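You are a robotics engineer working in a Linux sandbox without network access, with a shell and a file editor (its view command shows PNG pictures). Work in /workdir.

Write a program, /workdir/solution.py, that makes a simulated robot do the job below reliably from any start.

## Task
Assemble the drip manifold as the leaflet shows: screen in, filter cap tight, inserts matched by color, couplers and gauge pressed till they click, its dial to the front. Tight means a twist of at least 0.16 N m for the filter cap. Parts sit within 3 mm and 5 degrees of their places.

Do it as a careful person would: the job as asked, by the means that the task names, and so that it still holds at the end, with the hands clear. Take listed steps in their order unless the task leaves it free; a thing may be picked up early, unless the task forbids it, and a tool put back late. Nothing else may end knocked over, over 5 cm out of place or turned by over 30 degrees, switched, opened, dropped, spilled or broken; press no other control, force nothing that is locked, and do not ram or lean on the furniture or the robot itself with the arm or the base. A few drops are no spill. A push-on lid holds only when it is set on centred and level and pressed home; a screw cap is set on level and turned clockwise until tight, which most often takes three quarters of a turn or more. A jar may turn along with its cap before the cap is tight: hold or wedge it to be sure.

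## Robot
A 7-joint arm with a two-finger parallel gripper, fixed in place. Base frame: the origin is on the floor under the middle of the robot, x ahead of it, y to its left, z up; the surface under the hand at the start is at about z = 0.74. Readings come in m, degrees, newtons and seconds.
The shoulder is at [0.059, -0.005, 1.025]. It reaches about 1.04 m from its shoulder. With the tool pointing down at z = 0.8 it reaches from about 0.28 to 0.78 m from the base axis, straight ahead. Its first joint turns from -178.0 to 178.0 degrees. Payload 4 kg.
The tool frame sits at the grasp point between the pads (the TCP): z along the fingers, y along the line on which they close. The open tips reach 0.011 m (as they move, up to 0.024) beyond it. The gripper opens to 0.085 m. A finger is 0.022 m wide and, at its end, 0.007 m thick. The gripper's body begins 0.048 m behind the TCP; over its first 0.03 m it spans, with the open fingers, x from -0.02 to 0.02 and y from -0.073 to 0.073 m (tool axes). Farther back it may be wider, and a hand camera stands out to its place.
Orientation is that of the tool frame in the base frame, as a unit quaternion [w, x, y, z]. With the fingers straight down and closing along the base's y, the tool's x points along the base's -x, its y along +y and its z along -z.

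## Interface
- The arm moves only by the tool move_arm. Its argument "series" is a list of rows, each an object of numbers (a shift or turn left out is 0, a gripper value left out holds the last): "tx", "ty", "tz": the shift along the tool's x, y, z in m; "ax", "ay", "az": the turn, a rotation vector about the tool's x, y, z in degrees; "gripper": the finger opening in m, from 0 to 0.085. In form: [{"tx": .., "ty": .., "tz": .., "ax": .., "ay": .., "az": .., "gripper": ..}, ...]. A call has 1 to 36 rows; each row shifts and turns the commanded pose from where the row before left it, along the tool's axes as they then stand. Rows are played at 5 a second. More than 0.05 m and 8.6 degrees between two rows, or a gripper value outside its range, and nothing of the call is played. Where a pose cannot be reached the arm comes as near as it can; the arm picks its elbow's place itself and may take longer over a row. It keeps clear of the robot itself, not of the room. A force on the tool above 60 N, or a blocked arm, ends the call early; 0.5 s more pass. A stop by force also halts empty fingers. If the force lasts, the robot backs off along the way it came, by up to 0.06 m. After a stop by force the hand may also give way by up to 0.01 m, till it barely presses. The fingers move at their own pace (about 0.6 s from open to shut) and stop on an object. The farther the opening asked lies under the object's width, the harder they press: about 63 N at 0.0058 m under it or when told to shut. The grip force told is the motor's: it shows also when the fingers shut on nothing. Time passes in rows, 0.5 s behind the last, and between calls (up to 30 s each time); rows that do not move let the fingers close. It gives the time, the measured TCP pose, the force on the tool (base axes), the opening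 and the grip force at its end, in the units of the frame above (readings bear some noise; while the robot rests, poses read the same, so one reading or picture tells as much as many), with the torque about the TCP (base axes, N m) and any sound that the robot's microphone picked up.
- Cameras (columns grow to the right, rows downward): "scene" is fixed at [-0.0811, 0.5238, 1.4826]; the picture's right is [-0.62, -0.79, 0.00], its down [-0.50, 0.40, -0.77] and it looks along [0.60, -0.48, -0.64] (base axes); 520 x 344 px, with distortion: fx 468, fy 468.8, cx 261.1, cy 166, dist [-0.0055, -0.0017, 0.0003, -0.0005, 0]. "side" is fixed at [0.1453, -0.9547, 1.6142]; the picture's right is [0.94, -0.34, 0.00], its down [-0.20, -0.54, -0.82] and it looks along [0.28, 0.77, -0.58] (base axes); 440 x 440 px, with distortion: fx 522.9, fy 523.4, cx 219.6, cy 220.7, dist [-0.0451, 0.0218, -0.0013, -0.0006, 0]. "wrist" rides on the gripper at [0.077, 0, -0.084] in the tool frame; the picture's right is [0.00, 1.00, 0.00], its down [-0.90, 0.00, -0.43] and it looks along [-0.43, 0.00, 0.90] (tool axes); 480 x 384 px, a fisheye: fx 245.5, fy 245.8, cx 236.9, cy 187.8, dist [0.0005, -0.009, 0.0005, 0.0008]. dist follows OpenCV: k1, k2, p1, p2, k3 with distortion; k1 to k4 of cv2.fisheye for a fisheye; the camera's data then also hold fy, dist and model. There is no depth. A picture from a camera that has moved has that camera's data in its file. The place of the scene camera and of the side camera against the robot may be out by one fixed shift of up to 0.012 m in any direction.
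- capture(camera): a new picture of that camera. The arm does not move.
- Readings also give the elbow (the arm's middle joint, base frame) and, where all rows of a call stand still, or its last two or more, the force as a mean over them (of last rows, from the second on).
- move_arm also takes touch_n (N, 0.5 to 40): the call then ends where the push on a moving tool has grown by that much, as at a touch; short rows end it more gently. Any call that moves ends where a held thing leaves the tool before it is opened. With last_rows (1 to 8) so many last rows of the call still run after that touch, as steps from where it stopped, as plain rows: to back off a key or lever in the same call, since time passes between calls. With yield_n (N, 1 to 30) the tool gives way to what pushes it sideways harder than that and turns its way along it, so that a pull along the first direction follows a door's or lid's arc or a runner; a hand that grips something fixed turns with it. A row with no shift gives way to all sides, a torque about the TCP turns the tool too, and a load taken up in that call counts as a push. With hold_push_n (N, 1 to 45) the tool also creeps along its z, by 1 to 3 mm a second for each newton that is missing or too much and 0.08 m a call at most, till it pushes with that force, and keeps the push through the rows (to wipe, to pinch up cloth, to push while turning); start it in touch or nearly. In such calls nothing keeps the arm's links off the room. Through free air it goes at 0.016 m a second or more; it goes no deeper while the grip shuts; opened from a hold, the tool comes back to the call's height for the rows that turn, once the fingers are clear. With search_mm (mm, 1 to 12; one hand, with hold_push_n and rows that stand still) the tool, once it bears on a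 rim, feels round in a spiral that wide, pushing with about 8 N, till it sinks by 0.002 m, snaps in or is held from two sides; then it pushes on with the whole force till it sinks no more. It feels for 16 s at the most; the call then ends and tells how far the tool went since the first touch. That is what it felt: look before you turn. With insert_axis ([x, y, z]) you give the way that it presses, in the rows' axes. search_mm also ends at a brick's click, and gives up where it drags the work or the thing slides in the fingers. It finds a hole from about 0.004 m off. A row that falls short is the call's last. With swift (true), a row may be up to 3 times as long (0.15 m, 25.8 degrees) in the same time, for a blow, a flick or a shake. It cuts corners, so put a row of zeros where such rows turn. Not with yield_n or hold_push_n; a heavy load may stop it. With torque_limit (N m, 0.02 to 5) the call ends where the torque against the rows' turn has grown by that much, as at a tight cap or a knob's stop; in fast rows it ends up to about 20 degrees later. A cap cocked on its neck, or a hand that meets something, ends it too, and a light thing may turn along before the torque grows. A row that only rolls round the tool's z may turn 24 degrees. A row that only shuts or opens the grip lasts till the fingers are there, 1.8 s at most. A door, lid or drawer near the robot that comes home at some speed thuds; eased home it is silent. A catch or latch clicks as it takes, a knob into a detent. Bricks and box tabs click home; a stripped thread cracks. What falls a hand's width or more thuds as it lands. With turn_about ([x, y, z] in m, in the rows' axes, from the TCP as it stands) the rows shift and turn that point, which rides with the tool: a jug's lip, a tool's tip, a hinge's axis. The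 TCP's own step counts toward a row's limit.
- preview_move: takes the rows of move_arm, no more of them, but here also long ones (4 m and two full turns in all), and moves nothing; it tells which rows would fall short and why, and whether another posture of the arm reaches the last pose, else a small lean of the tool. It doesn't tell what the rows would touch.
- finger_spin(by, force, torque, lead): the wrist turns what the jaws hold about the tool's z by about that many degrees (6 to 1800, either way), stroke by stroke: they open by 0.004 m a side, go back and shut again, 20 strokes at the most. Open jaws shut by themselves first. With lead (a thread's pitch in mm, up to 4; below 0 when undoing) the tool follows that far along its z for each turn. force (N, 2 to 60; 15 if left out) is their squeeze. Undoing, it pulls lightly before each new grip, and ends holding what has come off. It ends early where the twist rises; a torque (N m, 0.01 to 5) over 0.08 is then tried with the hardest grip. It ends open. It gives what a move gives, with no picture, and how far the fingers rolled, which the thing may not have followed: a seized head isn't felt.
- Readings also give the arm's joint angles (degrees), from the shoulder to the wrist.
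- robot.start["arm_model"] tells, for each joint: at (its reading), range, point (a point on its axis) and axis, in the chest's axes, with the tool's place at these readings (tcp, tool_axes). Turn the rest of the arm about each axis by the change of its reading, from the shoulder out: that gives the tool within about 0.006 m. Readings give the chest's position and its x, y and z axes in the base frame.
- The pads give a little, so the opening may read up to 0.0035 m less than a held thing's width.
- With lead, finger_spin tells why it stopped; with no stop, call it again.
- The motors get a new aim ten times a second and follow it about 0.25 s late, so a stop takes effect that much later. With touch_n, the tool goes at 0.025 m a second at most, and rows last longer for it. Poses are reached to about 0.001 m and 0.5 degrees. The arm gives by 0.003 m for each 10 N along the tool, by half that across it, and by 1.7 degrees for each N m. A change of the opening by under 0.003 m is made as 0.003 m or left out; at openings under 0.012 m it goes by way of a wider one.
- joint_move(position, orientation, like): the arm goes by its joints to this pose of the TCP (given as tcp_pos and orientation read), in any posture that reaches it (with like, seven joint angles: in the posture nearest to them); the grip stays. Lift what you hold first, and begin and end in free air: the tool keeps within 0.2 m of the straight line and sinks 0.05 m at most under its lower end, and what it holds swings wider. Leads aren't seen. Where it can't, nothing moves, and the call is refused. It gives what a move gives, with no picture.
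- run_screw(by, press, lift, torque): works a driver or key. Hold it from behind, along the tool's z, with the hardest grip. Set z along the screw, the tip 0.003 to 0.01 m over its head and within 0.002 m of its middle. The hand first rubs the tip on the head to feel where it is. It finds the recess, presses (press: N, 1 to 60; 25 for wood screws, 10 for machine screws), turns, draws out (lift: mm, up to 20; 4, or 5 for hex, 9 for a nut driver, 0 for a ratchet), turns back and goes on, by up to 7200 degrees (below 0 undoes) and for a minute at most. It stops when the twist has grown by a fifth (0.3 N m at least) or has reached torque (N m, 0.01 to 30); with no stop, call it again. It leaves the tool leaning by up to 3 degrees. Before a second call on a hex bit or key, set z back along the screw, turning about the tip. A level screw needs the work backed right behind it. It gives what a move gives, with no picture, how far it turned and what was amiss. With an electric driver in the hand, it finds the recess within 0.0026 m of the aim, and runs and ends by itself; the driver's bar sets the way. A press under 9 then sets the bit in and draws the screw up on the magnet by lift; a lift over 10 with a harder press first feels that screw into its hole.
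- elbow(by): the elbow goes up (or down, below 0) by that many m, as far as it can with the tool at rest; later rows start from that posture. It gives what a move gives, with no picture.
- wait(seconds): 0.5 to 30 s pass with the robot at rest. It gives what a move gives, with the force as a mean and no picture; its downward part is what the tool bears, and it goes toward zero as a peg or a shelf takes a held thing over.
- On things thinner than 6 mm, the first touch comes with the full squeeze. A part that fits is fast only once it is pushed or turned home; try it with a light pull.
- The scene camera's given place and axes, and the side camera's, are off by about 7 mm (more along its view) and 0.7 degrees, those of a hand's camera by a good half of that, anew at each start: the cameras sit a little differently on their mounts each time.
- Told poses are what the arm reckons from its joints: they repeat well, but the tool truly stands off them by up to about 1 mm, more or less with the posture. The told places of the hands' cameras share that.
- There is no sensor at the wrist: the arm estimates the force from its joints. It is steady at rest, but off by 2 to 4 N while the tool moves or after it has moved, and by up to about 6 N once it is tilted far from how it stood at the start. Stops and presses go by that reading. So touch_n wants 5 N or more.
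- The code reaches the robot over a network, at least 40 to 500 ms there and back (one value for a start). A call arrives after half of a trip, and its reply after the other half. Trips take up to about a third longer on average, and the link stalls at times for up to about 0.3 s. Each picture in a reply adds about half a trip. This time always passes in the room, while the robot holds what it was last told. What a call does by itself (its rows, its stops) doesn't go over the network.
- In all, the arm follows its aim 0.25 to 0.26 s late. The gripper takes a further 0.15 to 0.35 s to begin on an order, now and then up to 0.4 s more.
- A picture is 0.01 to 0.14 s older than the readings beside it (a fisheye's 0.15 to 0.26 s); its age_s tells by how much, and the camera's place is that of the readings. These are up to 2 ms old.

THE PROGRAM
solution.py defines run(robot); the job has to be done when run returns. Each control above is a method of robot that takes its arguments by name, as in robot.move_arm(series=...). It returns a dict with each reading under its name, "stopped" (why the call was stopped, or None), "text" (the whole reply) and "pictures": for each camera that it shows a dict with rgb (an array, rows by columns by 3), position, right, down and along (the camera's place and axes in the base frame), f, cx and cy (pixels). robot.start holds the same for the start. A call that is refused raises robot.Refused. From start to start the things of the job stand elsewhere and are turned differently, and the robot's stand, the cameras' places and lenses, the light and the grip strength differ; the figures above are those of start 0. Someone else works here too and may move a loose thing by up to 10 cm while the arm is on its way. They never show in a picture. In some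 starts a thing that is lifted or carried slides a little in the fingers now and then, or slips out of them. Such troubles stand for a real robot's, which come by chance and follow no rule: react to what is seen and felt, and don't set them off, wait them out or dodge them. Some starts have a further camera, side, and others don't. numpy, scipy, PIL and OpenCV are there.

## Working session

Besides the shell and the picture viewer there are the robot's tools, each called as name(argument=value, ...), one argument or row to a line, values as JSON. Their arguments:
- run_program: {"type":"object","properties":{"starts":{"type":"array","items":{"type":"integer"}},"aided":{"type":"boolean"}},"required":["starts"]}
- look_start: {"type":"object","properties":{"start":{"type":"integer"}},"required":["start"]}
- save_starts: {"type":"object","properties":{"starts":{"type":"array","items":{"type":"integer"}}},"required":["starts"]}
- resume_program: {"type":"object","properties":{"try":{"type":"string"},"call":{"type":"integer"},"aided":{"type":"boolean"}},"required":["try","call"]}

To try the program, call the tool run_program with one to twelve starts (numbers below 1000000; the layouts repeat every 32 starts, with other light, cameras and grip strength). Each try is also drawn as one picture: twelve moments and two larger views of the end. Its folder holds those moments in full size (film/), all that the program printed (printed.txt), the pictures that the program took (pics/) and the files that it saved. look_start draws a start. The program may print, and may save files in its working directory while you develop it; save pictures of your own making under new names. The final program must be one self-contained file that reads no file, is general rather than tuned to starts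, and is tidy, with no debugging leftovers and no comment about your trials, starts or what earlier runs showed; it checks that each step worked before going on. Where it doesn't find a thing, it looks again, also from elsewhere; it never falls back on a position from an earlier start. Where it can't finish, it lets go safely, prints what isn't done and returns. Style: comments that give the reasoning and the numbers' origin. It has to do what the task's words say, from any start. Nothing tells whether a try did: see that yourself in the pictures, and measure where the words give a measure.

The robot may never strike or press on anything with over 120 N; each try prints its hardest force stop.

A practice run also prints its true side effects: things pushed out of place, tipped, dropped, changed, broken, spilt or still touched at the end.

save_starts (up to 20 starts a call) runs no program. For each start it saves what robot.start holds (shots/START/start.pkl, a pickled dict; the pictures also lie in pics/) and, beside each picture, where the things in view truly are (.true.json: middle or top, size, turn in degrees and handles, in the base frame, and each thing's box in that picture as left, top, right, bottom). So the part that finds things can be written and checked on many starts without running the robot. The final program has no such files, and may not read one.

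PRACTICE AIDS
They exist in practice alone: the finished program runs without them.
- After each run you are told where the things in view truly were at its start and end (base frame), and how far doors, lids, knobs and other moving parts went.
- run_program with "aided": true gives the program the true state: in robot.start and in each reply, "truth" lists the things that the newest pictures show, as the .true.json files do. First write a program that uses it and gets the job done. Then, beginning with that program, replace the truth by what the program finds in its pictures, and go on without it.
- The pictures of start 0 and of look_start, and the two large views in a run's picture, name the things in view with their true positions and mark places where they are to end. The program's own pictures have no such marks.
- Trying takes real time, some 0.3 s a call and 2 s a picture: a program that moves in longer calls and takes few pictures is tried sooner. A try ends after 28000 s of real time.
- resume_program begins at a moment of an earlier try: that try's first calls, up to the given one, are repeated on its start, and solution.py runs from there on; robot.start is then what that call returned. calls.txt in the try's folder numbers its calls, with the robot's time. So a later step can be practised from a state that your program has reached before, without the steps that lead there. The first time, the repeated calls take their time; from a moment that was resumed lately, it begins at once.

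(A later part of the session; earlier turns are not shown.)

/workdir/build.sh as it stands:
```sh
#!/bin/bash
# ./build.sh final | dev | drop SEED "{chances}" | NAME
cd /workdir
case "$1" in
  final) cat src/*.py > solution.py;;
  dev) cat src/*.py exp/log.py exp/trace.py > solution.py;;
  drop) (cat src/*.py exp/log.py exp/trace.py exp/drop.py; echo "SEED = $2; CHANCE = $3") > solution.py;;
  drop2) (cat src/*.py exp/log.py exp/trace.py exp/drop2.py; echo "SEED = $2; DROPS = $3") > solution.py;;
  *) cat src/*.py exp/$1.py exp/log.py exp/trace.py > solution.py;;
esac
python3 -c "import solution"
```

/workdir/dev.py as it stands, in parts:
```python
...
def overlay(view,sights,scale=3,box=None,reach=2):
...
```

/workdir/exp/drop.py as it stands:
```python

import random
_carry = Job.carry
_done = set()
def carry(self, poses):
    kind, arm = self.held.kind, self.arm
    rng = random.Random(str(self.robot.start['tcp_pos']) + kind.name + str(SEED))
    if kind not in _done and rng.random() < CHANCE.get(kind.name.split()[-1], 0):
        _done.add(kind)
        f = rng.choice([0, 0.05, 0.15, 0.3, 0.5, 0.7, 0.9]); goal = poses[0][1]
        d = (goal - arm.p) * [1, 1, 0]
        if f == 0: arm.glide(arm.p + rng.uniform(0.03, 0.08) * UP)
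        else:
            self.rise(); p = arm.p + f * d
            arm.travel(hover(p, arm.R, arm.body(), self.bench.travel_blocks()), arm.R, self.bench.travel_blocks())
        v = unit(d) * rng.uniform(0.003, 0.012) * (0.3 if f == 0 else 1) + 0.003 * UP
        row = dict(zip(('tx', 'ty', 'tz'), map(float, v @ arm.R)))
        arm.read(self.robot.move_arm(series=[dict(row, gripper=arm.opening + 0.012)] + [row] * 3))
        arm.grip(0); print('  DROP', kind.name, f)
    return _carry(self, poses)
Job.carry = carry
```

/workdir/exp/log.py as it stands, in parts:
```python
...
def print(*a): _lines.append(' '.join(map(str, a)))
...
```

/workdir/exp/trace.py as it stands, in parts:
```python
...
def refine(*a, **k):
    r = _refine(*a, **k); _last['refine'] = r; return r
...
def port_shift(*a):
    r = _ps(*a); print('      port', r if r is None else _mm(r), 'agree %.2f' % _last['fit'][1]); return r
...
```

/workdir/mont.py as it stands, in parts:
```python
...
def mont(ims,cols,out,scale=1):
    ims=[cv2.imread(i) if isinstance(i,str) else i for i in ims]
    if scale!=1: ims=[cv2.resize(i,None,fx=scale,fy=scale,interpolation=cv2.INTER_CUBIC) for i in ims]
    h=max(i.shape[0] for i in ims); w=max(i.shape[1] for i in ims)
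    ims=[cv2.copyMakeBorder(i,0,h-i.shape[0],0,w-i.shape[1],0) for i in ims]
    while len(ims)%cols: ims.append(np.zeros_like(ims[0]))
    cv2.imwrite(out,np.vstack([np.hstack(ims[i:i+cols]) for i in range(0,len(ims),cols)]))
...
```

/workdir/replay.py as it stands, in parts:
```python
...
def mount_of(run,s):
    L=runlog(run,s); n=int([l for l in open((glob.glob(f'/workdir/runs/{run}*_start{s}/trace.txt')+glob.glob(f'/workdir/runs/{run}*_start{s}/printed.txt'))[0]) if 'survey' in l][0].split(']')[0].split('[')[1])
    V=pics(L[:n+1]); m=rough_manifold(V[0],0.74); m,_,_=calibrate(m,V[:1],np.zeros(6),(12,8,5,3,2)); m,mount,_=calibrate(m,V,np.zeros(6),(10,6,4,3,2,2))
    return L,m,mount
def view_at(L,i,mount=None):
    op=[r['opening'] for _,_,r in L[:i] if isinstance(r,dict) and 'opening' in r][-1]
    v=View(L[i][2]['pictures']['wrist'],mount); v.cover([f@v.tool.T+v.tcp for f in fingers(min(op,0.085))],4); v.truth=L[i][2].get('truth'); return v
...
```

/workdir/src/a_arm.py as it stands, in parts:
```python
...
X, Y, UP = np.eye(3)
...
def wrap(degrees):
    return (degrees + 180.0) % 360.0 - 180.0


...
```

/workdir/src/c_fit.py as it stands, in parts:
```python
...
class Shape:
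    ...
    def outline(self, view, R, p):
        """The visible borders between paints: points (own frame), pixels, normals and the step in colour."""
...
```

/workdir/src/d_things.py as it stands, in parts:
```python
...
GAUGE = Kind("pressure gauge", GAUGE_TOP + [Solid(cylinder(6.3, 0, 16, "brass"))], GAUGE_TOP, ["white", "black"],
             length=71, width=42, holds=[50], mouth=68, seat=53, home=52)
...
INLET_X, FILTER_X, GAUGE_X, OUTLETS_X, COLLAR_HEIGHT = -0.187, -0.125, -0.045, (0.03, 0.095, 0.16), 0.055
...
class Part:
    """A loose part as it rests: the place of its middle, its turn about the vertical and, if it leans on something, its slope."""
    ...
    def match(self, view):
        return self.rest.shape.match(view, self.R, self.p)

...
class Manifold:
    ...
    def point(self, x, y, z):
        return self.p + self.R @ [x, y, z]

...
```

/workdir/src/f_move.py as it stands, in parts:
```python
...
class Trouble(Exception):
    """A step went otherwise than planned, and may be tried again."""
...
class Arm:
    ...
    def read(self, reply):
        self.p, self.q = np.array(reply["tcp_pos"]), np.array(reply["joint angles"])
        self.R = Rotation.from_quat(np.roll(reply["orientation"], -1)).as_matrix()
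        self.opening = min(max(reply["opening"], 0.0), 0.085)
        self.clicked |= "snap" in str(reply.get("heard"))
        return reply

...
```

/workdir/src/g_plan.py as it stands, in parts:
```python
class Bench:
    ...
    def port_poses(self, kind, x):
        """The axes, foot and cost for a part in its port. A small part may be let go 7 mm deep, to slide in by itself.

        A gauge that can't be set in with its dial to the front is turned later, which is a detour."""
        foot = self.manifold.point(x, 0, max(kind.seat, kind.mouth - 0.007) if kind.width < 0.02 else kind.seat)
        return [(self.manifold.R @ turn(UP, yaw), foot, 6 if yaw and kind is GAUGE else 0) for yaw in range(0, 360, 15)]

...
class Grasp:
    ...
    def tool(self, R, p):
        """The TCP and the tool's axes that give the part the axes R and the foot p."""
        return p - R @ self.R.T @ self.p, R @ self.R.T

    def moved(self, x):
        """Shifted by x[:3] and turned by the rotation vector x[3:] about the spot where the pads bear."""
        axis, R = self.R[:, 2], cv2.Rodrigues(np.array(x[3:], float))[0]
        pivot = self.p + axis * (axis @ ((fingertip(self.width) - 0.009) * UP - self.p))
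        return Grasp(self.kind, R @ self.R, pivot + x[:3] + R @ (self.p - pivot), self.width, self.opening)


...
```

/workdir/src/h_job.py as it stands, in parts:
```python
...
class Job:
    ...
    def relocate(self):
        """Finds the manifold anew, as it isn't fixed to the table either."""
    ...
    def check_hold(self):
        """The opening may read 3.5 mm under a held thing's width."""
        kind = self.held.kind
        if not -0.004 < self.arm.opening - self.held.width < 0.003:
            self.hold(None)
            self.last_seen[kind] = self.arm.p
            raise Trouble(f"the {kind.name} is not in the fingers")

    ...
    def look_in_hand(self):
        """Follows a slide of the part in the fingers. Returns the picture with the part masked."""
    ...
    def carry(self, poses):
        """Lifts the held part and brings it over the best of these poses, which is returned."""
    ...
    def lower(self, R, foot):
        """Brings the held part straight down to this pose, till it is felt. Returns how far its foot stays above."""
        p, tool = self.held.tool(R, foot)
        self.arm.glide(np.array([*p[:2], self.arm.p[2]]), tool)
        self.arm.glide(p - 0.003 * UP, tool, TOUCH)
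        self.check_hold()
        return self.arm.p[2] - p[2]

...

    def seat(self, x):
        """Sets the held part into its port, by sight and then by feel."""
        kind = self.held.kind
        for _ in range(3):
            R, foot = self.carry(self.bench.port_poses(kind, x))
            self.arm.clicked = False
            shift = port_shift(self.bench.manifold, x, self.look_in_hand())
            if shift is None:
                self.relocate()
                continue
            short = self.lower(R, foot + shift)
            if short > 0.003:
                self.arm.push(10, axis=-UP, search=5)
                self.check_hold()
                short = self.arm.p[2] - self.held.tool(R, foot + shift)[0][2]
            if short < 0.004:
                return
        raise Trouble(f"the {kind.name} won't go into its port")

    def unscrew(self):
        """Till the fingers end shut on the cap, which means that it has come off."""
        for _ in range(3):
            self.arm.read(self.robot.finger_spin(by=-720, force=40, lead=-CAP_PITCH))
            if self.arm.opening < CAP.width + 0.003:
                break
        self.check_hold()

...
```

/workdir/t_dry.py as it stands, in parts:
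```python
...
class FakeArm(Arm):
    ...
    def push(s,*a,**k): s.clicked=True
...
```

run_program(
  starts=[2],
  aided=true,
)

```text
start 2: the program ran to its end; ended at 658 s after 226 calls; force stops 0; side effects: none; picture: runs/020_start2/film.png
truly, at the start (base frame, m): filter screen middle [0.541, 0.429, 0.775], turned 55.0 degrees; red flow insert middle [0.7, -0.032, 0.761], turned -90.0 degrees; green flow insert middle [0.608, -0.032, 0.761], turned -90.0 degrees; blue flow insert middle [0.654, -0.032, 0.761], turned -90.0 degrees; filter cap middle [0.699, 0.517, 0.762], turned -87.0 degrees; pressure gauge middle [0.752, -0.032, 0.781], turned -90.0 degrees; hose coupler middle [0.54, -0.109, 0.768], turned -83.0 degrees; hose coupler middle [0.644, -0.117, 0.756], turned 127.0 degrees; hose coupler middle [0.752, -0.128, 0.756], turned 177.0 degrees; drip manifold middle [0.64, 0.24, 0.779], turned -90.0 degrees
truly, at the end (base frame, m): filter screen middle [0.642, 0.364, 0.807], turned 41.0 degrees; red flow insert middle [0.652, 0.21, 0.816], turned -71.0 degrees; green flow insert middle [0.608, -0.032, 0.761], turned -90.0 degrees; blue flow insert middle [0.654, -0.032, 0.761], turned -90.0 degrees; filter cap middle [0.643, 0.364, 0.835], turned -112.0 degrees; pressure gauge middle [0.648, 0.285, 0.828], turned -87.0 degrees; hose coupler middle [0.54, -0.109, 0.768], turned -83.0 degrees; hose coupler middle [0.644, -0.117, 0.756], turned 127.0 degrees; hose coupler middle [0.752, -0.128, 0.756], turned 177.0 degrees; drip manifold middle [0.651, 0.24, 0.779], turned -86.0 degrees; parts holder middle [0.68, -0.032, 0.751], turned -90.0 degrees; leaflet middle [0.967, 0.148, 0.873], turned -100.0 degrees
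 0 fitted
calls 227 pics 44 cpu 59
```

```bash
cd /workdir && sed -n '2,$p' runs/020_start2/trace.txt | grep -v confirm | cut -c1-170
```

```text
    [38] find filter screen at [0.5389 0.4299 0.7754] (0, 0, 0, np.float64(0.57), 'vs truth [-2.1  0.9  0.4] tilt 0 yaw 55.0')
    [47] take t0 r0 lean 0 open 0.0256 off [ 0.2  0.  -0.2] q [42 56  1 57 -1 66  4]
    [51] look_in_hand shift [0.7 0.1 0. ] rot [-0.2  0.2  0. ] agree 0.91 t0 r0 vs truth [0.2 0.7 0.7] tilt 0 yaw 40.0
      port [0.4 0.1 0.2] agree 0.65
    [53] lower short -0.2 xy [0.2 0.7] F [-1.2, 0.2, 4.4]
    [55] push 12 N snap False moved [ 0.2  0.1 -0.1] F [-2.7, -0.2, 11.6] -> [0.0, 1.0, 2.9]
      port [0.4 0.2 0.1] agree 0.63
    [61] inspect score 0.84 over home 1.5 yaw 0.0 vs truth [-1.5 -0.2  1.9] tilt 0 yaw 40.0
    [61] find filter cap at [0.6967 0.5186 0.7622] (0, 0, 0, np.float64(0.97), 'vs truth [-2.3  1.6  0.2] tilt 0 yaw -87.0')
    [71] take t30 r-0 lean 30 open 0.0486 off [0.  0.  0.3] q [37 66 -2 52 -4 32 10]
    [75] look_in_hand shift [0.4 0.1 0.7] rot [ 0.  -0.1  0. ] agree 0.92 t30 r-0 vs truth [-0.7 -0.2 -1. ] tilt 1 yaw -101.0
      port [ 0.8 -0.1  0.1] agree 0.85
    [77] lower short -0.7 xy [ 0.3 -0.6] F [2.4, -0.4, -3.2]
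      port [ 0.5 -0.2  0.2] agree 0.61
    [85] inspect score 0.58 over home 9.0 yaw 0.0 vs truth [-1.5  0.5  0.4] tilt 0 yaw -102.0
    [96] take t0 r0 lean 0 open 0.0486 off [-0.   0.  -0.4] q [32 63  0 37  0 80 -2]
   [98] finger_spin ['stopped: the twist at the wrist rose to the torque asked for']
    [98] screw_tight (True, array([0.6393, 0.3659, 0.8448]), [-0.01, -0.17, -0.11], 'the twist at the wrist rose to the torque asked for')
      port [ 0.4 -0.2  0.1] agree 0.62
    [104] inspect score 0.69 over home -0.1 yaw 0.0 vs truth [-1.5  0.6  0.4] tilt 0 yaw -112.0
      port [ 0.4 -0.2  0.2] agree 0.61
    [108] inspect score 0.69 over home -0.1 yaw 0.0 vs truth [-1.5  0.6  0.4] tilt 0 yaw -112.0
    [117] take t0 r0 lean 0 open 0.0467 off [-0.4  0.  -1.1] q [32 62 -1 41  1 77 -2]
   [119] finger_spin ['stopped: it has come off its thread and is still held']
    [123] look_in_hand shift [-3.2  0.3  0.2] rot [ 0. -7.  0.] agree 0.99 t0 r0 vs truth [1.9 1.6 2.8] tilt 1 yaw -114.0
      port [ 0.6 -0.1  0.1] agree 0.68
    [125] lower short 3.0 xy [1.5 0.7] F [-0.5, 0.1, -1.8]
    [127] push 10 N snap False moved [-2.5  0.2 -0.1] F [6.5, 2.4, 4.5] -> [6.9, 3.6, 1.8]
    redo None
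      port [-2.7 -0.3  0.1] agree 0.55
    [133] inspect score 0.64 over home 8.8 yaw -0.0 vs truth [2.  0.4 0.3] tilt 0 yaw -115.0
    [133] find pressure gauge at [ 0.7516 -0.0307  0.7819] (0, 270, 0, np.float64(0.82), 'vs truth [-0.4  1.3  0.9] tilt 0 yaw -90.0')
    [142] take t10 r0 lean 10 open 0.0416 off [-0.3  0.   0.3] q [-3 57  1 59 -1 54  6]
    [146] look_in_hand shift [0.  0.  0.9] rot [ 0.8 -0.1  0.5] agree 0.73 t10 r-0 vs truth [-0.7  0.9 -1.3] tilt 1 yaw -17.0
      port [-3.1 -0.3  0.4] agree 0.55
    [148] lower short -1.7 xy [ 0.4 -0.3] F [2.0, -0.2, 1.1]
      port [-2.8 -0.8 -0.3] agree 0.59
    [154] inspect score 0.61 over home 1.0 yaw 74.2 vs truth [ 2.6  0.7 -0. ] tilt 0 yaw -16.0
    [165] take t0 r-0 lean 0 open 0.0416 off [ 0.7  0.  -1.4] q [26 55  0 54  0 72 49]
    [169] look_in_hand shift [ 0.3 -0.  -0.6] rot [-0.8 -1.3  0.1] agree 0.71 t0 r0 vs truth [-1.2  0.3 -0.9] tilt 2 yaw -90.0
      port [-2.9 -0.7  0.5] agree 0.60
    [171] lower short -1.5 xy [-0.1  0.1] F [-0.5, 2.0, 2.8]
   [172] move_arm ['heard: snap']
    [173] push 20 N snap True moved [ 0.5  0.4 -1.7] F [-8.2, -2.7, 21.2] -> [-0.8, 1.1, 2.7]
    again True
      port [-2.8 -0.8 -0.4] agree 0.57
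    [179] inspect score 0.76 over home 0.0 yaw -0.4 vs truth [1.5 0.7 0. ] tilt 0 yaw -90.0
    shove None
    [186] find red insert at [ 0.6995 -0.0306  0.7615] (0, 0, 0, np.float64(0.66), 'vs truth [-0.5  1.4  0.5] tilt 0 yaw -90.0')
    [195] take t0 r0 lean 0 open 0.0141 off [0.8 0.  0.7] q [-2 60  1 55 -1 65  3]
    [199] look_in_hand shift [0.1 0.1 0.4] rot [ 0.1  0.5 -0. ] agree 1.00 t0 r-0 vs truth [-0.9  0.7 -0.2] tilt 0 yaw -75.0
      port None agree 0.21
    [209] relocate (array([0.6497, 0.2405, 0.7405]), np.float64(-86.057591314612))
    [212] look_in_hand shift [ 0.  -0.1 -0. ] rot [ 0.1  0.1 -0. ] agree 1.00 t0 r-0 vs truth [-0.4  0.4  0.7] tilt 1 yaw -71.0
      port [ 0.3 -0.4  0.2] agree 0.62
    [214] lower short -3.9 xy [-0.  0.] F [-1.8, 0.1, 0.4]
    [216] push 12 N snap False moved [ 0.6 -0.1 -7.5] F [-4.6, -1.3, 12.4] -> [-1.7, -0.6, 2.9]
      port [ 0.6 -0.3  0.3] agree 0.53
    [224] inspect score 0.70 over home 0.5 yaw 0.0 vs truth [-0.2  0.5  0.9] tilt 0 yaw -71.0
```

```bash
cd /workdir && python3 - <<'E'
s=open('src/h_job.py').read()
old=s[s.index("    def seat("):s.index("    def unscrew(")]
s=s.replace(old,'''    def seat(self, x):
        """Sets the held part into its port, by sight and then by feel. If both fail, the manifold may have moved."""
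        kind = self.held.kind
        for _ in range(3):
            R, foot = self.carry(self.bench.port_poses(kind, x))
            self.arm.clicked = False
            shift = port_shift(self.bench.manifold, x, self.look_in_hand())
            if shift is not None:
                short = self.lower(R, foot + shift)
                if short > 0.003:
                    self.arm.push(10, axis=-UP, search=5)
                    self.check_hold()
                    short = self.arm.p[2] - self.held.tool(R, foot + shift)[0][2]
                if short < 0.004:
                    return
            self.relocate()
        raise Trouble(f"the {kind.name} won't go into its port")

''')
open('src/h_job.py','w').write(s)
E
./build.sh drop2 1 "dict(gauge=2)"; cat /tmp/d0.txt | wc -l;  grep -hv "\[\]$\|\['staged coupler'\]$" /tmp/d0.txt | cut -c1-220
```

```text
26
11 FAIL the filter cap could not be fitted [0.29 0.61] -45 5s ["the filter cap can't be gripped in its port"]
```

run_program(
  starts=[3,5,8,11,17],
  aided=true,
)

```text
start 3: the program ran to its end; ended at 852 s after 300 calls; force stops 0; side effects: none; picture: runs/021_start3/film.png
truly, at the start (base frame, m): filter screen middle [0.469, 0.443, 0.775], turned -102.0 degrees; red flow insert middle [0.649, -0.023, 0.761], turned -86.0 degrees; green flow insert middle [0.557, -0.029, 0.761], turned -86.0 degrees; blue flow insert middle [0.603, -0.026, 0.761], turned -86.0 degrees; filter cap middle [0.636, 0.556, 0.762], turned -120.0 degrees; pressure gauge middle [0.701, -0.019, 0.781], turned -86.0 degrees; hose coupler middle [0.464, -0.037, 0.768], turned -77.0 degrees; hose coupler middle [0.536, -0.113, 0.768], turned -60.0 degrees; hose coupler middle [0.665, -0.131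, 0.756], turned -115.0 degrees; drip manifold middle [0.59, 0.24, 0.779], turned -90.0 degrees; parts holder middle [0.629, -0.024, 0.751], turned -86.0 degrees
truly, at the end (base frame, m): filter screen middle [0.469, 0.443, 0.775], turned -102.0 degrees; red flow insert middle [0.649, -0.025, 0.761], turned -83.0 degrees; green flow insert middle [0.557, -0.033, 0.761], turned -84.0 degrees; blue flow insert middle [0.603, -0.03, 0.761], turned -84.0 degrees; filter cap middle [0.636, 0.556, 0.762], turned -120.0 degrees; pressure gauge middle [0.59, 0.285, 0.828], turned -90.0 degrees; hose coupler middle [0.464, -0.037, 0.768], turned -77.0 degrees; hose coupler middle [0.536, -0.113, 0.768], turned -60.0 degrees; hose coupler middle [0.665, -0.131, 0.756], turned -115.0 degrees; drip manifold middle [0.59, 0.24, 0.779], turned -90.0 degrees; leaflet middle [0.893, 0.16, 0.873], turned -76.0 degrees; parts holder middle [0.628, -0.027, 0.751], turned -86.0 degrees
DROP pressure gauge 0|the pressure gauge is not in the fingers|the pressure gauge can't be reached|DROP pressure gauge 0.5|the pressure gauge is not in the fingers|Stopped, as test over. Not done: filter screen, filter cap,  1 fitted
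calls 301 pics 71 cpu 205

start 5: the program ran to its end; ended at 767 s after 263 calls; force stops 0; side effects: none; picture: runs/021_start5/film.png
truly, at the start (base frame, m): filter screen middle [0.491, 0.408, 0.775], turned -4.0 degrees; red flow insert middle [0.67, -0.123, 0.761], turned -92.0 degrees; green flow insert middle [0.578, -0.12, 0.761], turned -92.0 degrees; blue flow insert middle [0.624, -0.122, 0.761], turned -92.0 degrees; filter cap middle [0.616, 0.402, 0.762], turned -80.0 degrees; pressure gauge middle [0.722, -0.125, 0.781], turned -92.0 degrees; hose coupler middle [0.463, -0.158, 0.768], turned -77.0 degrees; hose coupler middle [0.628, -0.238, 0.756], turned -128.0 degrees; hose coupler middle [0.742, -0.237, 0.768], turned -111.0 degrees; drip manifold middle [0.59, 0.14, 0.779], turned -90.0 degrees; parts holder middle [0.65, -0.123, 0.751], turned -92.0 degrees
truly, at the end (base frame, m): filter screen middle [0.491, 0.408, 0.775], turned -4.0 degrees; red flow insert middle [0.67, -0.123, 0.761], turned -92.0 degrees; green flow insert middle [0.578, -0.12, 0.761], turned -92.0 degrees; blue flow insert middle [0.624, -0.122, 0.761], turned -92.0 degrees; filter cap middle [0.616, 0.402, 0.762], turned -80.0 degrees; pressure gauge middle [0.587, 0.204, 0.817], turned -83.0 degrees; hose coupler middle [0.463, -0.158, 0.768], turned -77.0 degrees; hose coupler middle [0.628, -0.238, 0.756], turned -128.0 degrees; hose coupler middle [0.742, -0.237, 0.768], turned -111.0 degrees; drip manifold middle [0.59, 0.14, 0.779], turned -90.0 degrees; leaflet middle [0.906, 0.029, 0.873], turned -77.0 degrees; parts holder middle [0.65, -0.123, 0.751], turned -92.0 degrees
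DROP pressure gauge 0.5|the pressure gauge is not in the fingers|DROP pressure gauge 0.15|the pressure gauge is not in the fingers|the pressure gauge is not where it was|the pressure gauge is not where it was|the pressure gauge is not where it was|the pressure gauge is not where it was|the pressure gauge is not where it was|Stopped, as the pressure gauge could not be fitted. Not done 0 fitted
calls 264 pics 68 cpu 153

start 8: the program ran to its end; ended at 660 s after 225 calls; force stops 0; side effects: none; picture: runs/021_start8/film.png
truly, at the start (base frame, m): filter screen middle [0.51, 0.468, 0.775], turned -114.0 degrees; red flow insert middle [0.642, -0.071, 0.761], turned -87.0 degrees; green flow insert middle [0.55, -0.077, 0.761], turned -87.0 degrees; blue flow insert middle [0.596, -0.074, 0.761], turned -87.0 degrees; filter cap middle [0.574, 0.518, 0.762], turned -73.0 degrees; pressure gauge middle [0.694, -0.068, 0.781], turned -87.0 degrees; hose coupler middle [0.466, -0.044, 0.768], turned -66.0 degrees; hose coupler middle [0.648, -0.201, 0.768], turned -59.0 degrees; hose coupler middle [0.683, -0.14, 0.756], turned -107.0 degrees; parts holder middle [0.622, -0.072, 0.751], turned -87.0 degrees; drip manifold middle [0.59, 0.19, 0.779], turned -90.0 degrees
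truly, at the end (base frame, m): filter screen middle [0.51, 0.468, 0.775], turned -114.0 degrees; red flow insert middle [0.641, -0.07, 0.761], turned -94.0 degrees; green flow insert middle [0.55, -0.076, 0.761], turned -87.0 degrees; blue flow insert middle [0.596, -0.074, 0.761], turned -85.0 degrees; filter cap middle [0.574, 0.518, 0.762], turned -73.0 degrees; pressure gauge middle [0.638, -0.195, 0.751], turned -36.0 degrees; hose coupler middle [0.466, -0.044, 0.768], turned -66.0 degrees; hose coupler middle [0.665, -0.226, 0.768], turned -58.0 degrees; hose coupler middle [0.706, -0.143, 0.756], turned -109.0 degrees; drip manifold middle [0.59, 0.19, 0.779], turned -90.0 degrees; leaflet middle [0.87, 0.093, 0.873], turned -93.0 degrees; parts holder middle [0.621, -0.072, 0.751], turned -87.0 degrees
DROP pressure gauge 0|the pressure gauge is not in the fingers|the pressure gauge is not where it was|the pressure gauge is not where it was|DROP pressure gauge 0.15|the pressure gauge is not in the fingers|the pressure gauge is not where it was|the pressure gauge is not where it was|the pressure gauge is not where it was|the pressure gauge is not where it was|Stopped, as the pressure gauge could not be fitted. Not done 0 fitted
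calls 226 pics 56 cpu 118

start 11: the program ran to its end; ended at 520 s after 175 calls; force stops 0; side effects: none; picture: runs/021_start11/film.png
truly, at the start (base frame, m): filter screen middle [0.5, 0.384, 0.775], turned -80.0 degrees; red flow insert middle [0.655, -0.074, 0.761], turned -88.0 degrees; green flow insert middle [0.563, -0.077, 0.761], turned -88.0 degrees; blue flow insert middle [0.609, -0.076, 0.761], turned -88.0 degrees; filter cap middle [0.617, 0.517, 0.762], turned -11.0 degrees; pressure gauge middle [0.707, -0.073, 0.781], turned -88.0 degrees; hose coupler middle [0.517, -0.166, 0.756], turned 19.0 degrees; hose coupler middle [0.595, -0.163, 0.768], turned -103.0 degrees; hose coupler middle [0.771, -0.127, 0.768], turned -117.0 degrees; parts holder middle [0.635, -0.075, 0.751], turned -88.0 degrees; drip manifold middle [0.59, 0.19, 0.779], turned -90.0 degrees
truly, at the end (base frame, m): filter screen middle [0.5, 0.384, 0.775], turned -80.0 degrees; red flow insert middle [0.655, -0.074, 0.761], turned -88.0 degrees; green flow insert middle [0.563, -0.077, 0.761], turned -88.0 degrees; blue flow insert middle [0.609, -0.076, 0.761], turned -88.0 degrees; filter cap middle [0.617, 0.517, 0.762], turned -11.0 degrees; pressure gauge middle [0.721, 0.037, 0.751], turned -97.0 degrees; hose coupler middle [0.517, -0.166, 0.756], turned 19.0 degrees; hose coupler middle [0.595, -0.163, 0.768], turned -103.0 degrees; hose coupler middle [0.771, -0.127, 0.768], turned -117.0 degrees; drip manifold middle [0.59, 0.19, 0.779], turned -90.0 degrees; leaflet middle [0.926, 0.141, 0.873], turned -86.0 degrees; parts holder middle [0.635, -0.075, 0.751], turned -88.0 degrees
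DROP pressure gauge 0.3|the pressure gauge is not in the fingers|the pressure gauge is not where it was|the pressure gauge can't be reached|the pressure gauge can't be reached|the pressure gauge is not where it was|the pressure gauge is not where it was|the pressure gauge can't be reached|the pressure gauge is not where it was|Stopped, as the pressure gauge could not be fitted. Not done 0 fitted
calls 176 pics 47 cpu 99

start 17: the program ran to its end; ended at 534 s after 205 calls; force stops 0; side effects: none; picture: runs/021_start17/film.png
truly, at the start (base frame, m): filter screen middle [0.416, 0.375, 0.775], turned 112.0 degrees; red flow insert middle [0.667, -0.024, 0.761], turned -81.0 degrees; green flow insert middle [0.576, -0.038, 0.761], turned -81.0 degrees; blue flow insert middle [0.622, -0.031, 0.761], turned -81.0 degrees; filter cap middle [0.568, 0.543, 0.762], turned -97.0 degrees; pressure gauge middle [0.719, -0.016, 0.781], turned -81.0 degrees; hose coupler middle [0.38, -0.078, 0.768], turned -73.0 degrees; hose coupler middle [0.543, -0.153, 0.768], turned -100.0 degrees; hose coupler middle [0.637, -0.16, 0.768], turned -112.0 degrees; parts holder middle [0.647, -0.027, 0.751], turned -81.0 degrees; drip manifold middle [0.54, 0.24, 0.779], turned -90.0 degrees; leaflet middle [0.866, 0.177, 0.873], turned -91.0 degrees
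truly, at the end (base frame, m): filter screen middle [0.416, 0.375, 0.775], turned 112.0 degrees; red flow insert middle [0.667, -0.024, 0.761], turned -81.0 degrees; green flow insert middle [0.576, -0.038, 0.761], turned -81.0 degrees; blue flow insert middle [0.622, -0.031, 0.761], turned -81.0 degrees; filter cap middle [0.568, 0.543, 0.762], turned -97.0 degrees; pressure gauge middle [0.54, 0.286, 0.829], turned -90.0 degrees; hose coupler middle [0.38, -0.078, 0.768], turned -73.0 degrees; hose coupler middle [0.543, -0.153, 0.768], turned -100.0 degrees; hose coupler middle [0.637, -0.16, 0.768], turned -112.0 degrees; drip manifold middle [0.54, 0.24, 0.779], turned -90.0 degrees; leaflet middle [0.866, 0.177, 0.873], turned -91.0 degrees; parts holder middle [0.647, -0.027, 0.751], turned -81.0 degrees
DROP pressure gauge 0.05|the pressure gauge is not in the fingers|DROP pressure gauge 0.15|the pressure gauge is not in the fingers|the pressure gauge is not where it was|the pressure gauge is not where it was|the pressure gauge is not where it was|the pressure gauge is not where it was|the pressure gauge is not where it was|Stopped, as the pressure gauge could not be fitted. Not done 0 fitted
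calls 206 pics 47 cpu 86
```

```bash
cd /workdir && for s in 3 5 8 11 17; do echo == $s; sed -n '6,$p' runs/021_start$s/trace.txt | grep -v "^ *port\|inspect none\|not in the fingers\|not where" | sed 's/np.float64//; s/pressure gauge//; s/vs truth/vs/' | cut -c1-135 | head -34; done
```

```text
== 3
  DROP  0
    [90] find  at [0.6322 0.0186 0.7497] (2, 82, 0, (0.42), 'vs [-2.8 -1.4 -6.3] tilt 87 yaw -99.0')
  the  can't be reached
    [131] find  at [0.6342 0.0203 0.7567] (2, 83, -4, (0.51), 'vs [-0.8  0.3  0.7] tilt 87 yaw -99.0')
    [135] confirm  score 0.36 (agree 0.40) moved [0.5 1.5 0.1] vs [-0.4  1.8  0.8] tilt 87 yaw -99.0
    [138] slide moved [ 1.4 50.3 -2.7] F [-1.7, 0.0, 7.8]
    [139] drag t40L r0 way [ 0. 50.  0.]
    [149] find  at [0.6646 0.0431 0.7497] (2, 103, 0, (0.44), 'vs [-0.4  1.1 -5.3] tilt 78 yaw -72.0')
    [153] confirm  score 0.39 (agree 0.40) moved [-3.2 -1.7 -0. ] vs [-3.6 -0.5 -5.3] tilt 78 yaw -72.0
    [156] slide moved [ 43.4  24.8 -10. ] F [-4.1, -1.8, 9.1]
    [157] drag t0 r0 way [43.3 25.   0. ]
    [167] find  at [0.6983 0.0586 0.7515] (2, 109, 4, (0.71), 'vs [-0.7 -0.4  0.5] tilt 91 yaw -72.0')
    [171] confirm  score 0.47 (agree 0.54) moved [ 1.1  0.  -0.2] vs [ 0.4 -0.4  0.4] tilt 91 yaw -72.0
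    [175] confirm  score 0.35 (agree 0.37) moved [-2.  -0.5 -0.2] vs [-1.6 -0.9  0.2] tilt 91 yaw -72.0
    [177] take t3L r0 lean 90 open 0.0417 off [-0.6  0.  -0.1] q [ 5 61  0 57  1 65 13]
    [181] lower short 3.4 xy [-0.3 -0.6] F [-0.8, -1.8, 1.1]
    [183] set_down 
    [193] find  at [0.4647 0.2407 0.7496] (2, 180, 0, (0.74), 'vs [-0.3 -0.3 -1.4] tilt 91 yaw -1.0')
    [197] confirm  score 0.68 (agree 0.71) moved [0.2 0.4 0.1] vs [-0.1  0.1 -1.2] tilt 91 yaw -1.0
    [201] confirm  score 0.46 (agree 0.49) moved [-0.2  0.1  0.4] vs [-0.3  0.3 -0.9] tilt 91 yaw -1.0
    [203] take t50 r0 lean 40 open 0.0417 off [-0.2  0.  -0.1] q [ -6  54  -4 114 -76  48 164]
   [206] move_arm ['heard: thud']
  DROP  0.5
    [230] find  at [0.4574 0.2583 0.7497] (1, 159, 0, (0.64), 'vs [-0.6 -0.7 -1.3] tilt 91 yaw 157.0')
    [234] confirm  score 0.68 (agree 0.80) moved [ 0.3 -0.2 -0.2] vs [-0.4 -0.9 -1.5] tilt 91 yaw 157.0
    [238] confirm  score 0.48 (agree 0.53) moved [-0.4 -0.5 -0.3] vs [-0.8 -1.4 -1.8] tilt 91 yaw 157.0
    [240] take t0 r-0 lean 90 open 0.0417 off [ 0.2  0.  -0.4] q [ 31  43   0 103   0  34  35]
    [244] lower short -0.6 xy [0.2 0.1] F [-0.3, -1.1, 6.3]
    [246] set_down 
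    [256] find  at [0.4651 0.2411 0.7497] (1, 180, 0, (0.74), 'vs [ 0.1 -0.9 -1.3] tilt 91 yaw 180.0')
    [260] confirm  score 0.69 (agree 0.79) moved [0.1 0.3 0.2] vs [ 0.2 -0.6 -1.1] tilt 91 yaw 180.0
    [264] confirm  score 0.46 (agree 0.53) moved [-0.3 -0.1  0.5] vs [-0.1 -0.7 -0.6] tilt 91 yaw 180.0
    [266] take t60 r0 lean 30 open 0.0411 off [0.4 0.  0.8] q [-10  61  -3 112 -77  59 171]
    [272] look_in_hand shift [0.8 0.1 0.4] rot [-0.8  0.9  1.4] agree 0.62 t30L r-0 vs [-0.2 -0.  -0.2] tilt 1 yaw -91.0
== 5
   [52] move_arm ['heard: thud']
  DROP  0.5
    [73] find  at [0.6954 0.0318 0.7564] (3, 113, 0, (0.6), 'vs [0.4 0.8 0.4] tilt 72 yaw -149.0')
    [77] confirm  score 0.52 (agree 0.58) moved [-0.4 -0.1 -0.1] vs [0.1 0.7 0.4] tilt 72 yaw -149.0
    [81] confirm  score 0.43 (agree 0.46) moved [-0.2  0.2 -0.5] vs [-0.2  0.9 -0.1] tilt 72 yaw -149.0
    [83] take t24 r-0 lean 50 open 0.0200 off [-0.3  0.   0.5] q [ -6  48  -5  95 -23  17  48]
   [86] move_arm ['heard: thud']
  DROP  0.15
    [147] find  at [0.6305 0.0615 0.7566] (3, -8, 0, (0.48), 'vs [ 15.5 -22.5 -23.4] tilt 135 yaw 178.0')
      (score 0.08 agree 0.21)
    [172] find  at [0.611  0.0843 0.7691] (4, 269, -15, (0.36), 'vs [ -4.    0.3 -10.9] tilt 135 yaw 178.0')
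      (score 0.15 agree 0.34)
    [196] find  at [0.6108 0.0834 0.7673] (3, 272, -4, (0.36), 'vs [ -4.2  -0.6 -12.7] tilt 135 yaw 178.0')
    [200] confirm  score 0.61 (agree 0.64) moved [-4.5 -1.2  0.2] vs [ -8.7  -1.7 -12.6] tilt 135 yaw 178.0
    [204] confirm  score 0.36 (agree 0.36) moved [ 3.2  1.6 -0.2] vs [ -5.5  -0.1 -12.8] tilt 135 yaw 178.0
    [206] take t18L r-0 lean 60 open 0.0200 off [-0.7  0.   0.3] q [ 7 65  0 47 -2 86 -5]
    [212] look_in_hand shift [-0.3 -0.3  1.1] rot [ 0.   0.  -0.2] agree 0.88 t60 r0 vs [  0.3 -12.5  -9.1] tilt 56 yaw -89.0
    [214] lower short -3.9 xy [0.6 1.4] F [-1.5, 0.1, 0.7]
    [225] inspect score 0.37 over home -0.4 yaw 179.9 vs [  3.3 -18.7  10.2] tilt 36 yaw -83.0
      (score 0.07 agree 0.16)
    [238] inspect score 0.36 over home -1.8 yaw -17.2 vs [  3.1 -18.7   8.7] tilt 36 yaw -83.0
      (score 0.22 agree 0.33)
    [249] inspect score 0.34 over home -0.6 yaw -179.0 vs [  3.3 -18.7  10. ] tilt 36 yaw -83.0
      (score 0.08 agree 0.17)
    [262] inspect score 0.37 over home -0.1 yaw 1.6 vs [  3.1 -18.7  10.4] tilt 36 yaw -83.0
Stopped, as the  could not be fitted. Not done: pressure gauge, filter screen, filter cap, red insert, green insert, blue insert, hose 
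== 8
  DROP  0
    [59] inspect score 0.33 over home 13.4 yaw -177.8 vs [-53.3 428.4  89.9] tilt 91 yaw -67.0
      (score 0.02 agree 0.06)
    [72] inspect score 0.32 over home 12.3 yaw -165.3 vs [-53.2 428.4  88.7] tilt 91 yaw -67.0
      (score 0.03 agree 0.10)
    [128] find  at [ 0.6433 -0.1922  0.75  ] (2, 115, 0, (0.65), 'vs [ 0.3 -0.2 -1. ] tilt 91 yaw -67.0')
    [132] confirm  score 0.51 (agree 0.58) moved [-0.4  1.4 -0. ] vs [-0.2  1.2 -1. ] tilt 91 yaw -67.0
    [135] slide moved [-38.9  23.8  -0.6] F [4.4, -1.8, 8.7]
    [136] drag t0 r0 way [-43.3  25.    0. ]
    [146] find  at [ 0.6043 -0.1676  0.7503] (2, 114, -3, (0.65), 'vs [ 0.3  1.4 -0.7] tilt 91 yaw -67.0')
    [150] confirm  score 0.52 (agree 0.55) moved [ 0.4 -0.5  0.1] vs [ 0.7  0.9 -0.5] tilt 91 yaw -67.0
    [154] confirm  score 0.48 (agree 0.51) moved [-0.3 -0.3  0.6] vs [0.4 0.5 0.1] tilt 91 yaw -67.0
    [156] take t33 r-0 lean 60 open 0.0416 off [0.1 0.  0.2] q [-42  48 -14 108 -70  18 123]
  DROP  0.15
    [169] inspect score 0.33 over home 13.7 yaw 1.1 vs [-48.1 431.4  90.1] tilt 91 yaw -36.0
      (score 0.01 agree 0.10)
    [182] inspect score 0.37 over home 13.2 yaw -166.2 vs [-48.1 431.5  89.7] tilt 91 yaw -36.0
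      (score 0.03 agree 0.09)
    [195] inspect score 0.32 over home -1.8 yaw -166.3 vs [-48.  431.4  74.7] tilt 91 yaw -36.0
      (score 0.02 agree 0.08)
    [208] inspect score 0.35 over home 13.3 yaw -166.4 vs [-48.1 431.4  89.8] tilt 91 yaw -36.0
      (score 0.02 agree 0.08)
Stopped, as the  could not be fitted. Not done: pressure gauge, filter screen, filter cap, red insert, green insert, blue insert, hose 
== 11
   [51] move_arm ['heard: thud']
  DROP  0.3
    [59] inspect score 0.30 over home -1.1 yaw -163.9 vs [-130.1  197.7   75. ] tilt 91 yaw -97.0
      (score 0.02 agree 0.09)
    [85] find  at [0.7221 0.0355 0.7496] (2, 82, 0, (0.81), 'vs [ 1.1 -1.5 -1.4] tilt 91 yaw -97.0')
  the  can't be reached
    [105] find  at [0.7223 0.0355 0.7497] (2, 82, 0, (0.8), 'vs [ 1.3 -1.5 -1.3] tilt 91 yaw -97.0')
  the  can't be reached
    [112] inspect score 0.30 over home 11.1 yaw -167.5 vs [-130.6  197.7   87.3] tilt 91 yaw -97.0
      (score 0.02 agree 0.07)
    [125] inspect score 0.31 over home 11.3 yaw -167.1 vs [-130.8  197.7   87.5] tilt 91 yaw -97.0
      (score 0.02 agree 0.07)
    [151] find  at [0.7221 0.035  0.7496] (2, 82, 0, (0.82), 'vs [ 1.1 -2.  -1.4] tilt 91 yaw -97.0')
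  the  can't be reached
    [158] inspect score 0.30 over home 13.1 yaw 3.0 vs [-130.4  197.6   89.2] tilt 91 yaw -97.0
      (score 0.02 agree 0.12)
Stopped, as the  could not be fitted. Not done: pressure gauge, filter screen, filter cap, red insert, green insert, blue insert, hose 
== 17
  DROP  0.05
    [74] find  at [0.661  0.1882 0.7497] (1, 164, 0, (0.67), 'vs [ 2.  -0.8 -1.3] tilt 91 yaw 168.0')
    [78] confirm  score 0.78 (agree 0.89) moved [-0.8  0.3  0.1] vs [ 1.2 -0.4 -1.2] tilt 91 yaw 168.0
    [82] confirm  score 0.44 (agree 0.53) moved [-0.2 -0.1  0.4] vs [ 1.  -0.5 -0.8] tilt 91 yaw 168.0
    [84] take t50 r-0 lean 40 open 0.0416 off [-0.1  0.  -0.4] q [ -8  62  -2  82 -65  55 135]
   [87] move_arm ['heard: thud']
  DROP  0.15
    [97] inspect score 0.30 over home -1.1 yaw -162.4 vs [-103.4   95.1   70.1] tilt 72 yaw -129.0
      (score 0.02 agree 0.06)
    [110] inspect score 0.31 over home 14.0 yaw 179.9 vs [-103.5   95.    85.2] tilt 72 yaw -129.0
      (score 0.01 agree 0.05)
    [123] inspect score 0.31 over home 13.8 yaw 179.0 vs [-103.4   95.    84.9] tilt 72 yaw -129.0
      (score 0.02 agree 0.07)
    [136] inspect score 0.34 over home 14.1 yaw -0.1 vs [-103.5   95.    85.3] tilt 72 yaw -129.0
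      (score 0.01 agree 0.07)
    [149] inspect score 0.31 over home -0.9 yaw -163.4 vs [-103.5   95.    70.2] tilt 72 yaw -129.0
      (score 0.02 agree 0.07)
    [177] find  at [0.644  0.1907 0.756 ] (3, 133, 0, (0.72), 'vs [0.  0.7 0. ] tilt 72 yaw -129.0')
    [181] confirm  score 0.51 (agree 0.57) moved [ 0.1 -0.1 -0.1] vs [ 0.1  0.6 -0.1] tilt 72 yaw -129.0
    [185] confirm  score 0.40 (agree 0.44) moved [ 0.2 -0.  -0.2] vs [ 0.3  0.6 -0.3] tilt 72 yaw -129.0
    [186] take t34 r-0 lean 40 open 0.0200 off [0.4 0.  0.5] q [ -7  49 -22 106 -88   4 126]
    [192] look_in_hand shift [-0.5  0.3  0.1] rot [-0.  -4.1  0.1] agree 0.46 t40L r0 vs [ 0.8 -1.7 -0.6] tilt 2 yaw -90.0
    [194] lower short 13.4 xy [-0.2 -0.7] F [1.6, -2.1, 0.3]
    [196] push 10 N snap False moved [  0.    0.1 -13.5] F [1.6, -8.2, 6.6] -> [1.5, -8.0, 2.2]
    [204] inspect score 0.71 over home 1.2 yaw 0.0 vs [ 0.1 -0.7 -0.7] tilt 0 yaw -90.0
Stopped, as the  could not be fitted. Not done: pressure gauge, filter screen, filter cap, red insert, green insert, blue insert, hose 
```

```bash
cd /workdir && cat > t.py <<'E'
from replay import *
ims=[]
for s,idx in ((8,(59,182,195)),(17,(136,204)),(3,(299,))):
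    L,m,mount=mount_of('021',s)
    for i in idx:
        while L[i][0]!='capture': i-=1
        v=view_at(L,i,mount); kind=GAUGE; x=GAUGE_X
        guesses=[Part(kind,kind.in_port,m.point(x,0,h+kind.length/2),m.yaw+yaw) for h in np.arange(kind.home,kind.mouth,0.006) for yaw in range(0,360,20)]
        likely=sorted(guesses,key=lambda p:-p.match(v))[:6]
        seen=max((refine(p,[v],(5,3,2,2),across=0.0003,up=0.004) for p in likely),key=lambda p:p.score)
        print(s,i,round(seen.score,2),round(seen.match(v),2),round(wrap(seen.yaw-m.yaw)),len(seen.rest.shape.outline(v,seen.R,seen.p)[0]))
        ims.append(cv2.resize(overlay(v,[(seen.rest.shape,seen.R,seen.p)],2),None,fx=0.55,fy=0.55,interpolation=cv2.INTER_AREA))
mont(ims,3,'view/a.png')
E
python3 t.py
```

```text
8 59 0.33 0.75 -177 168
8 182 0.3 0.75 -177 168
8 195 0.32 0.74 -167 155
17 136 0.31 0.78 0 163
17 204 0.71 0.86 0 268
3 299 0.7 0.88 0 257
```

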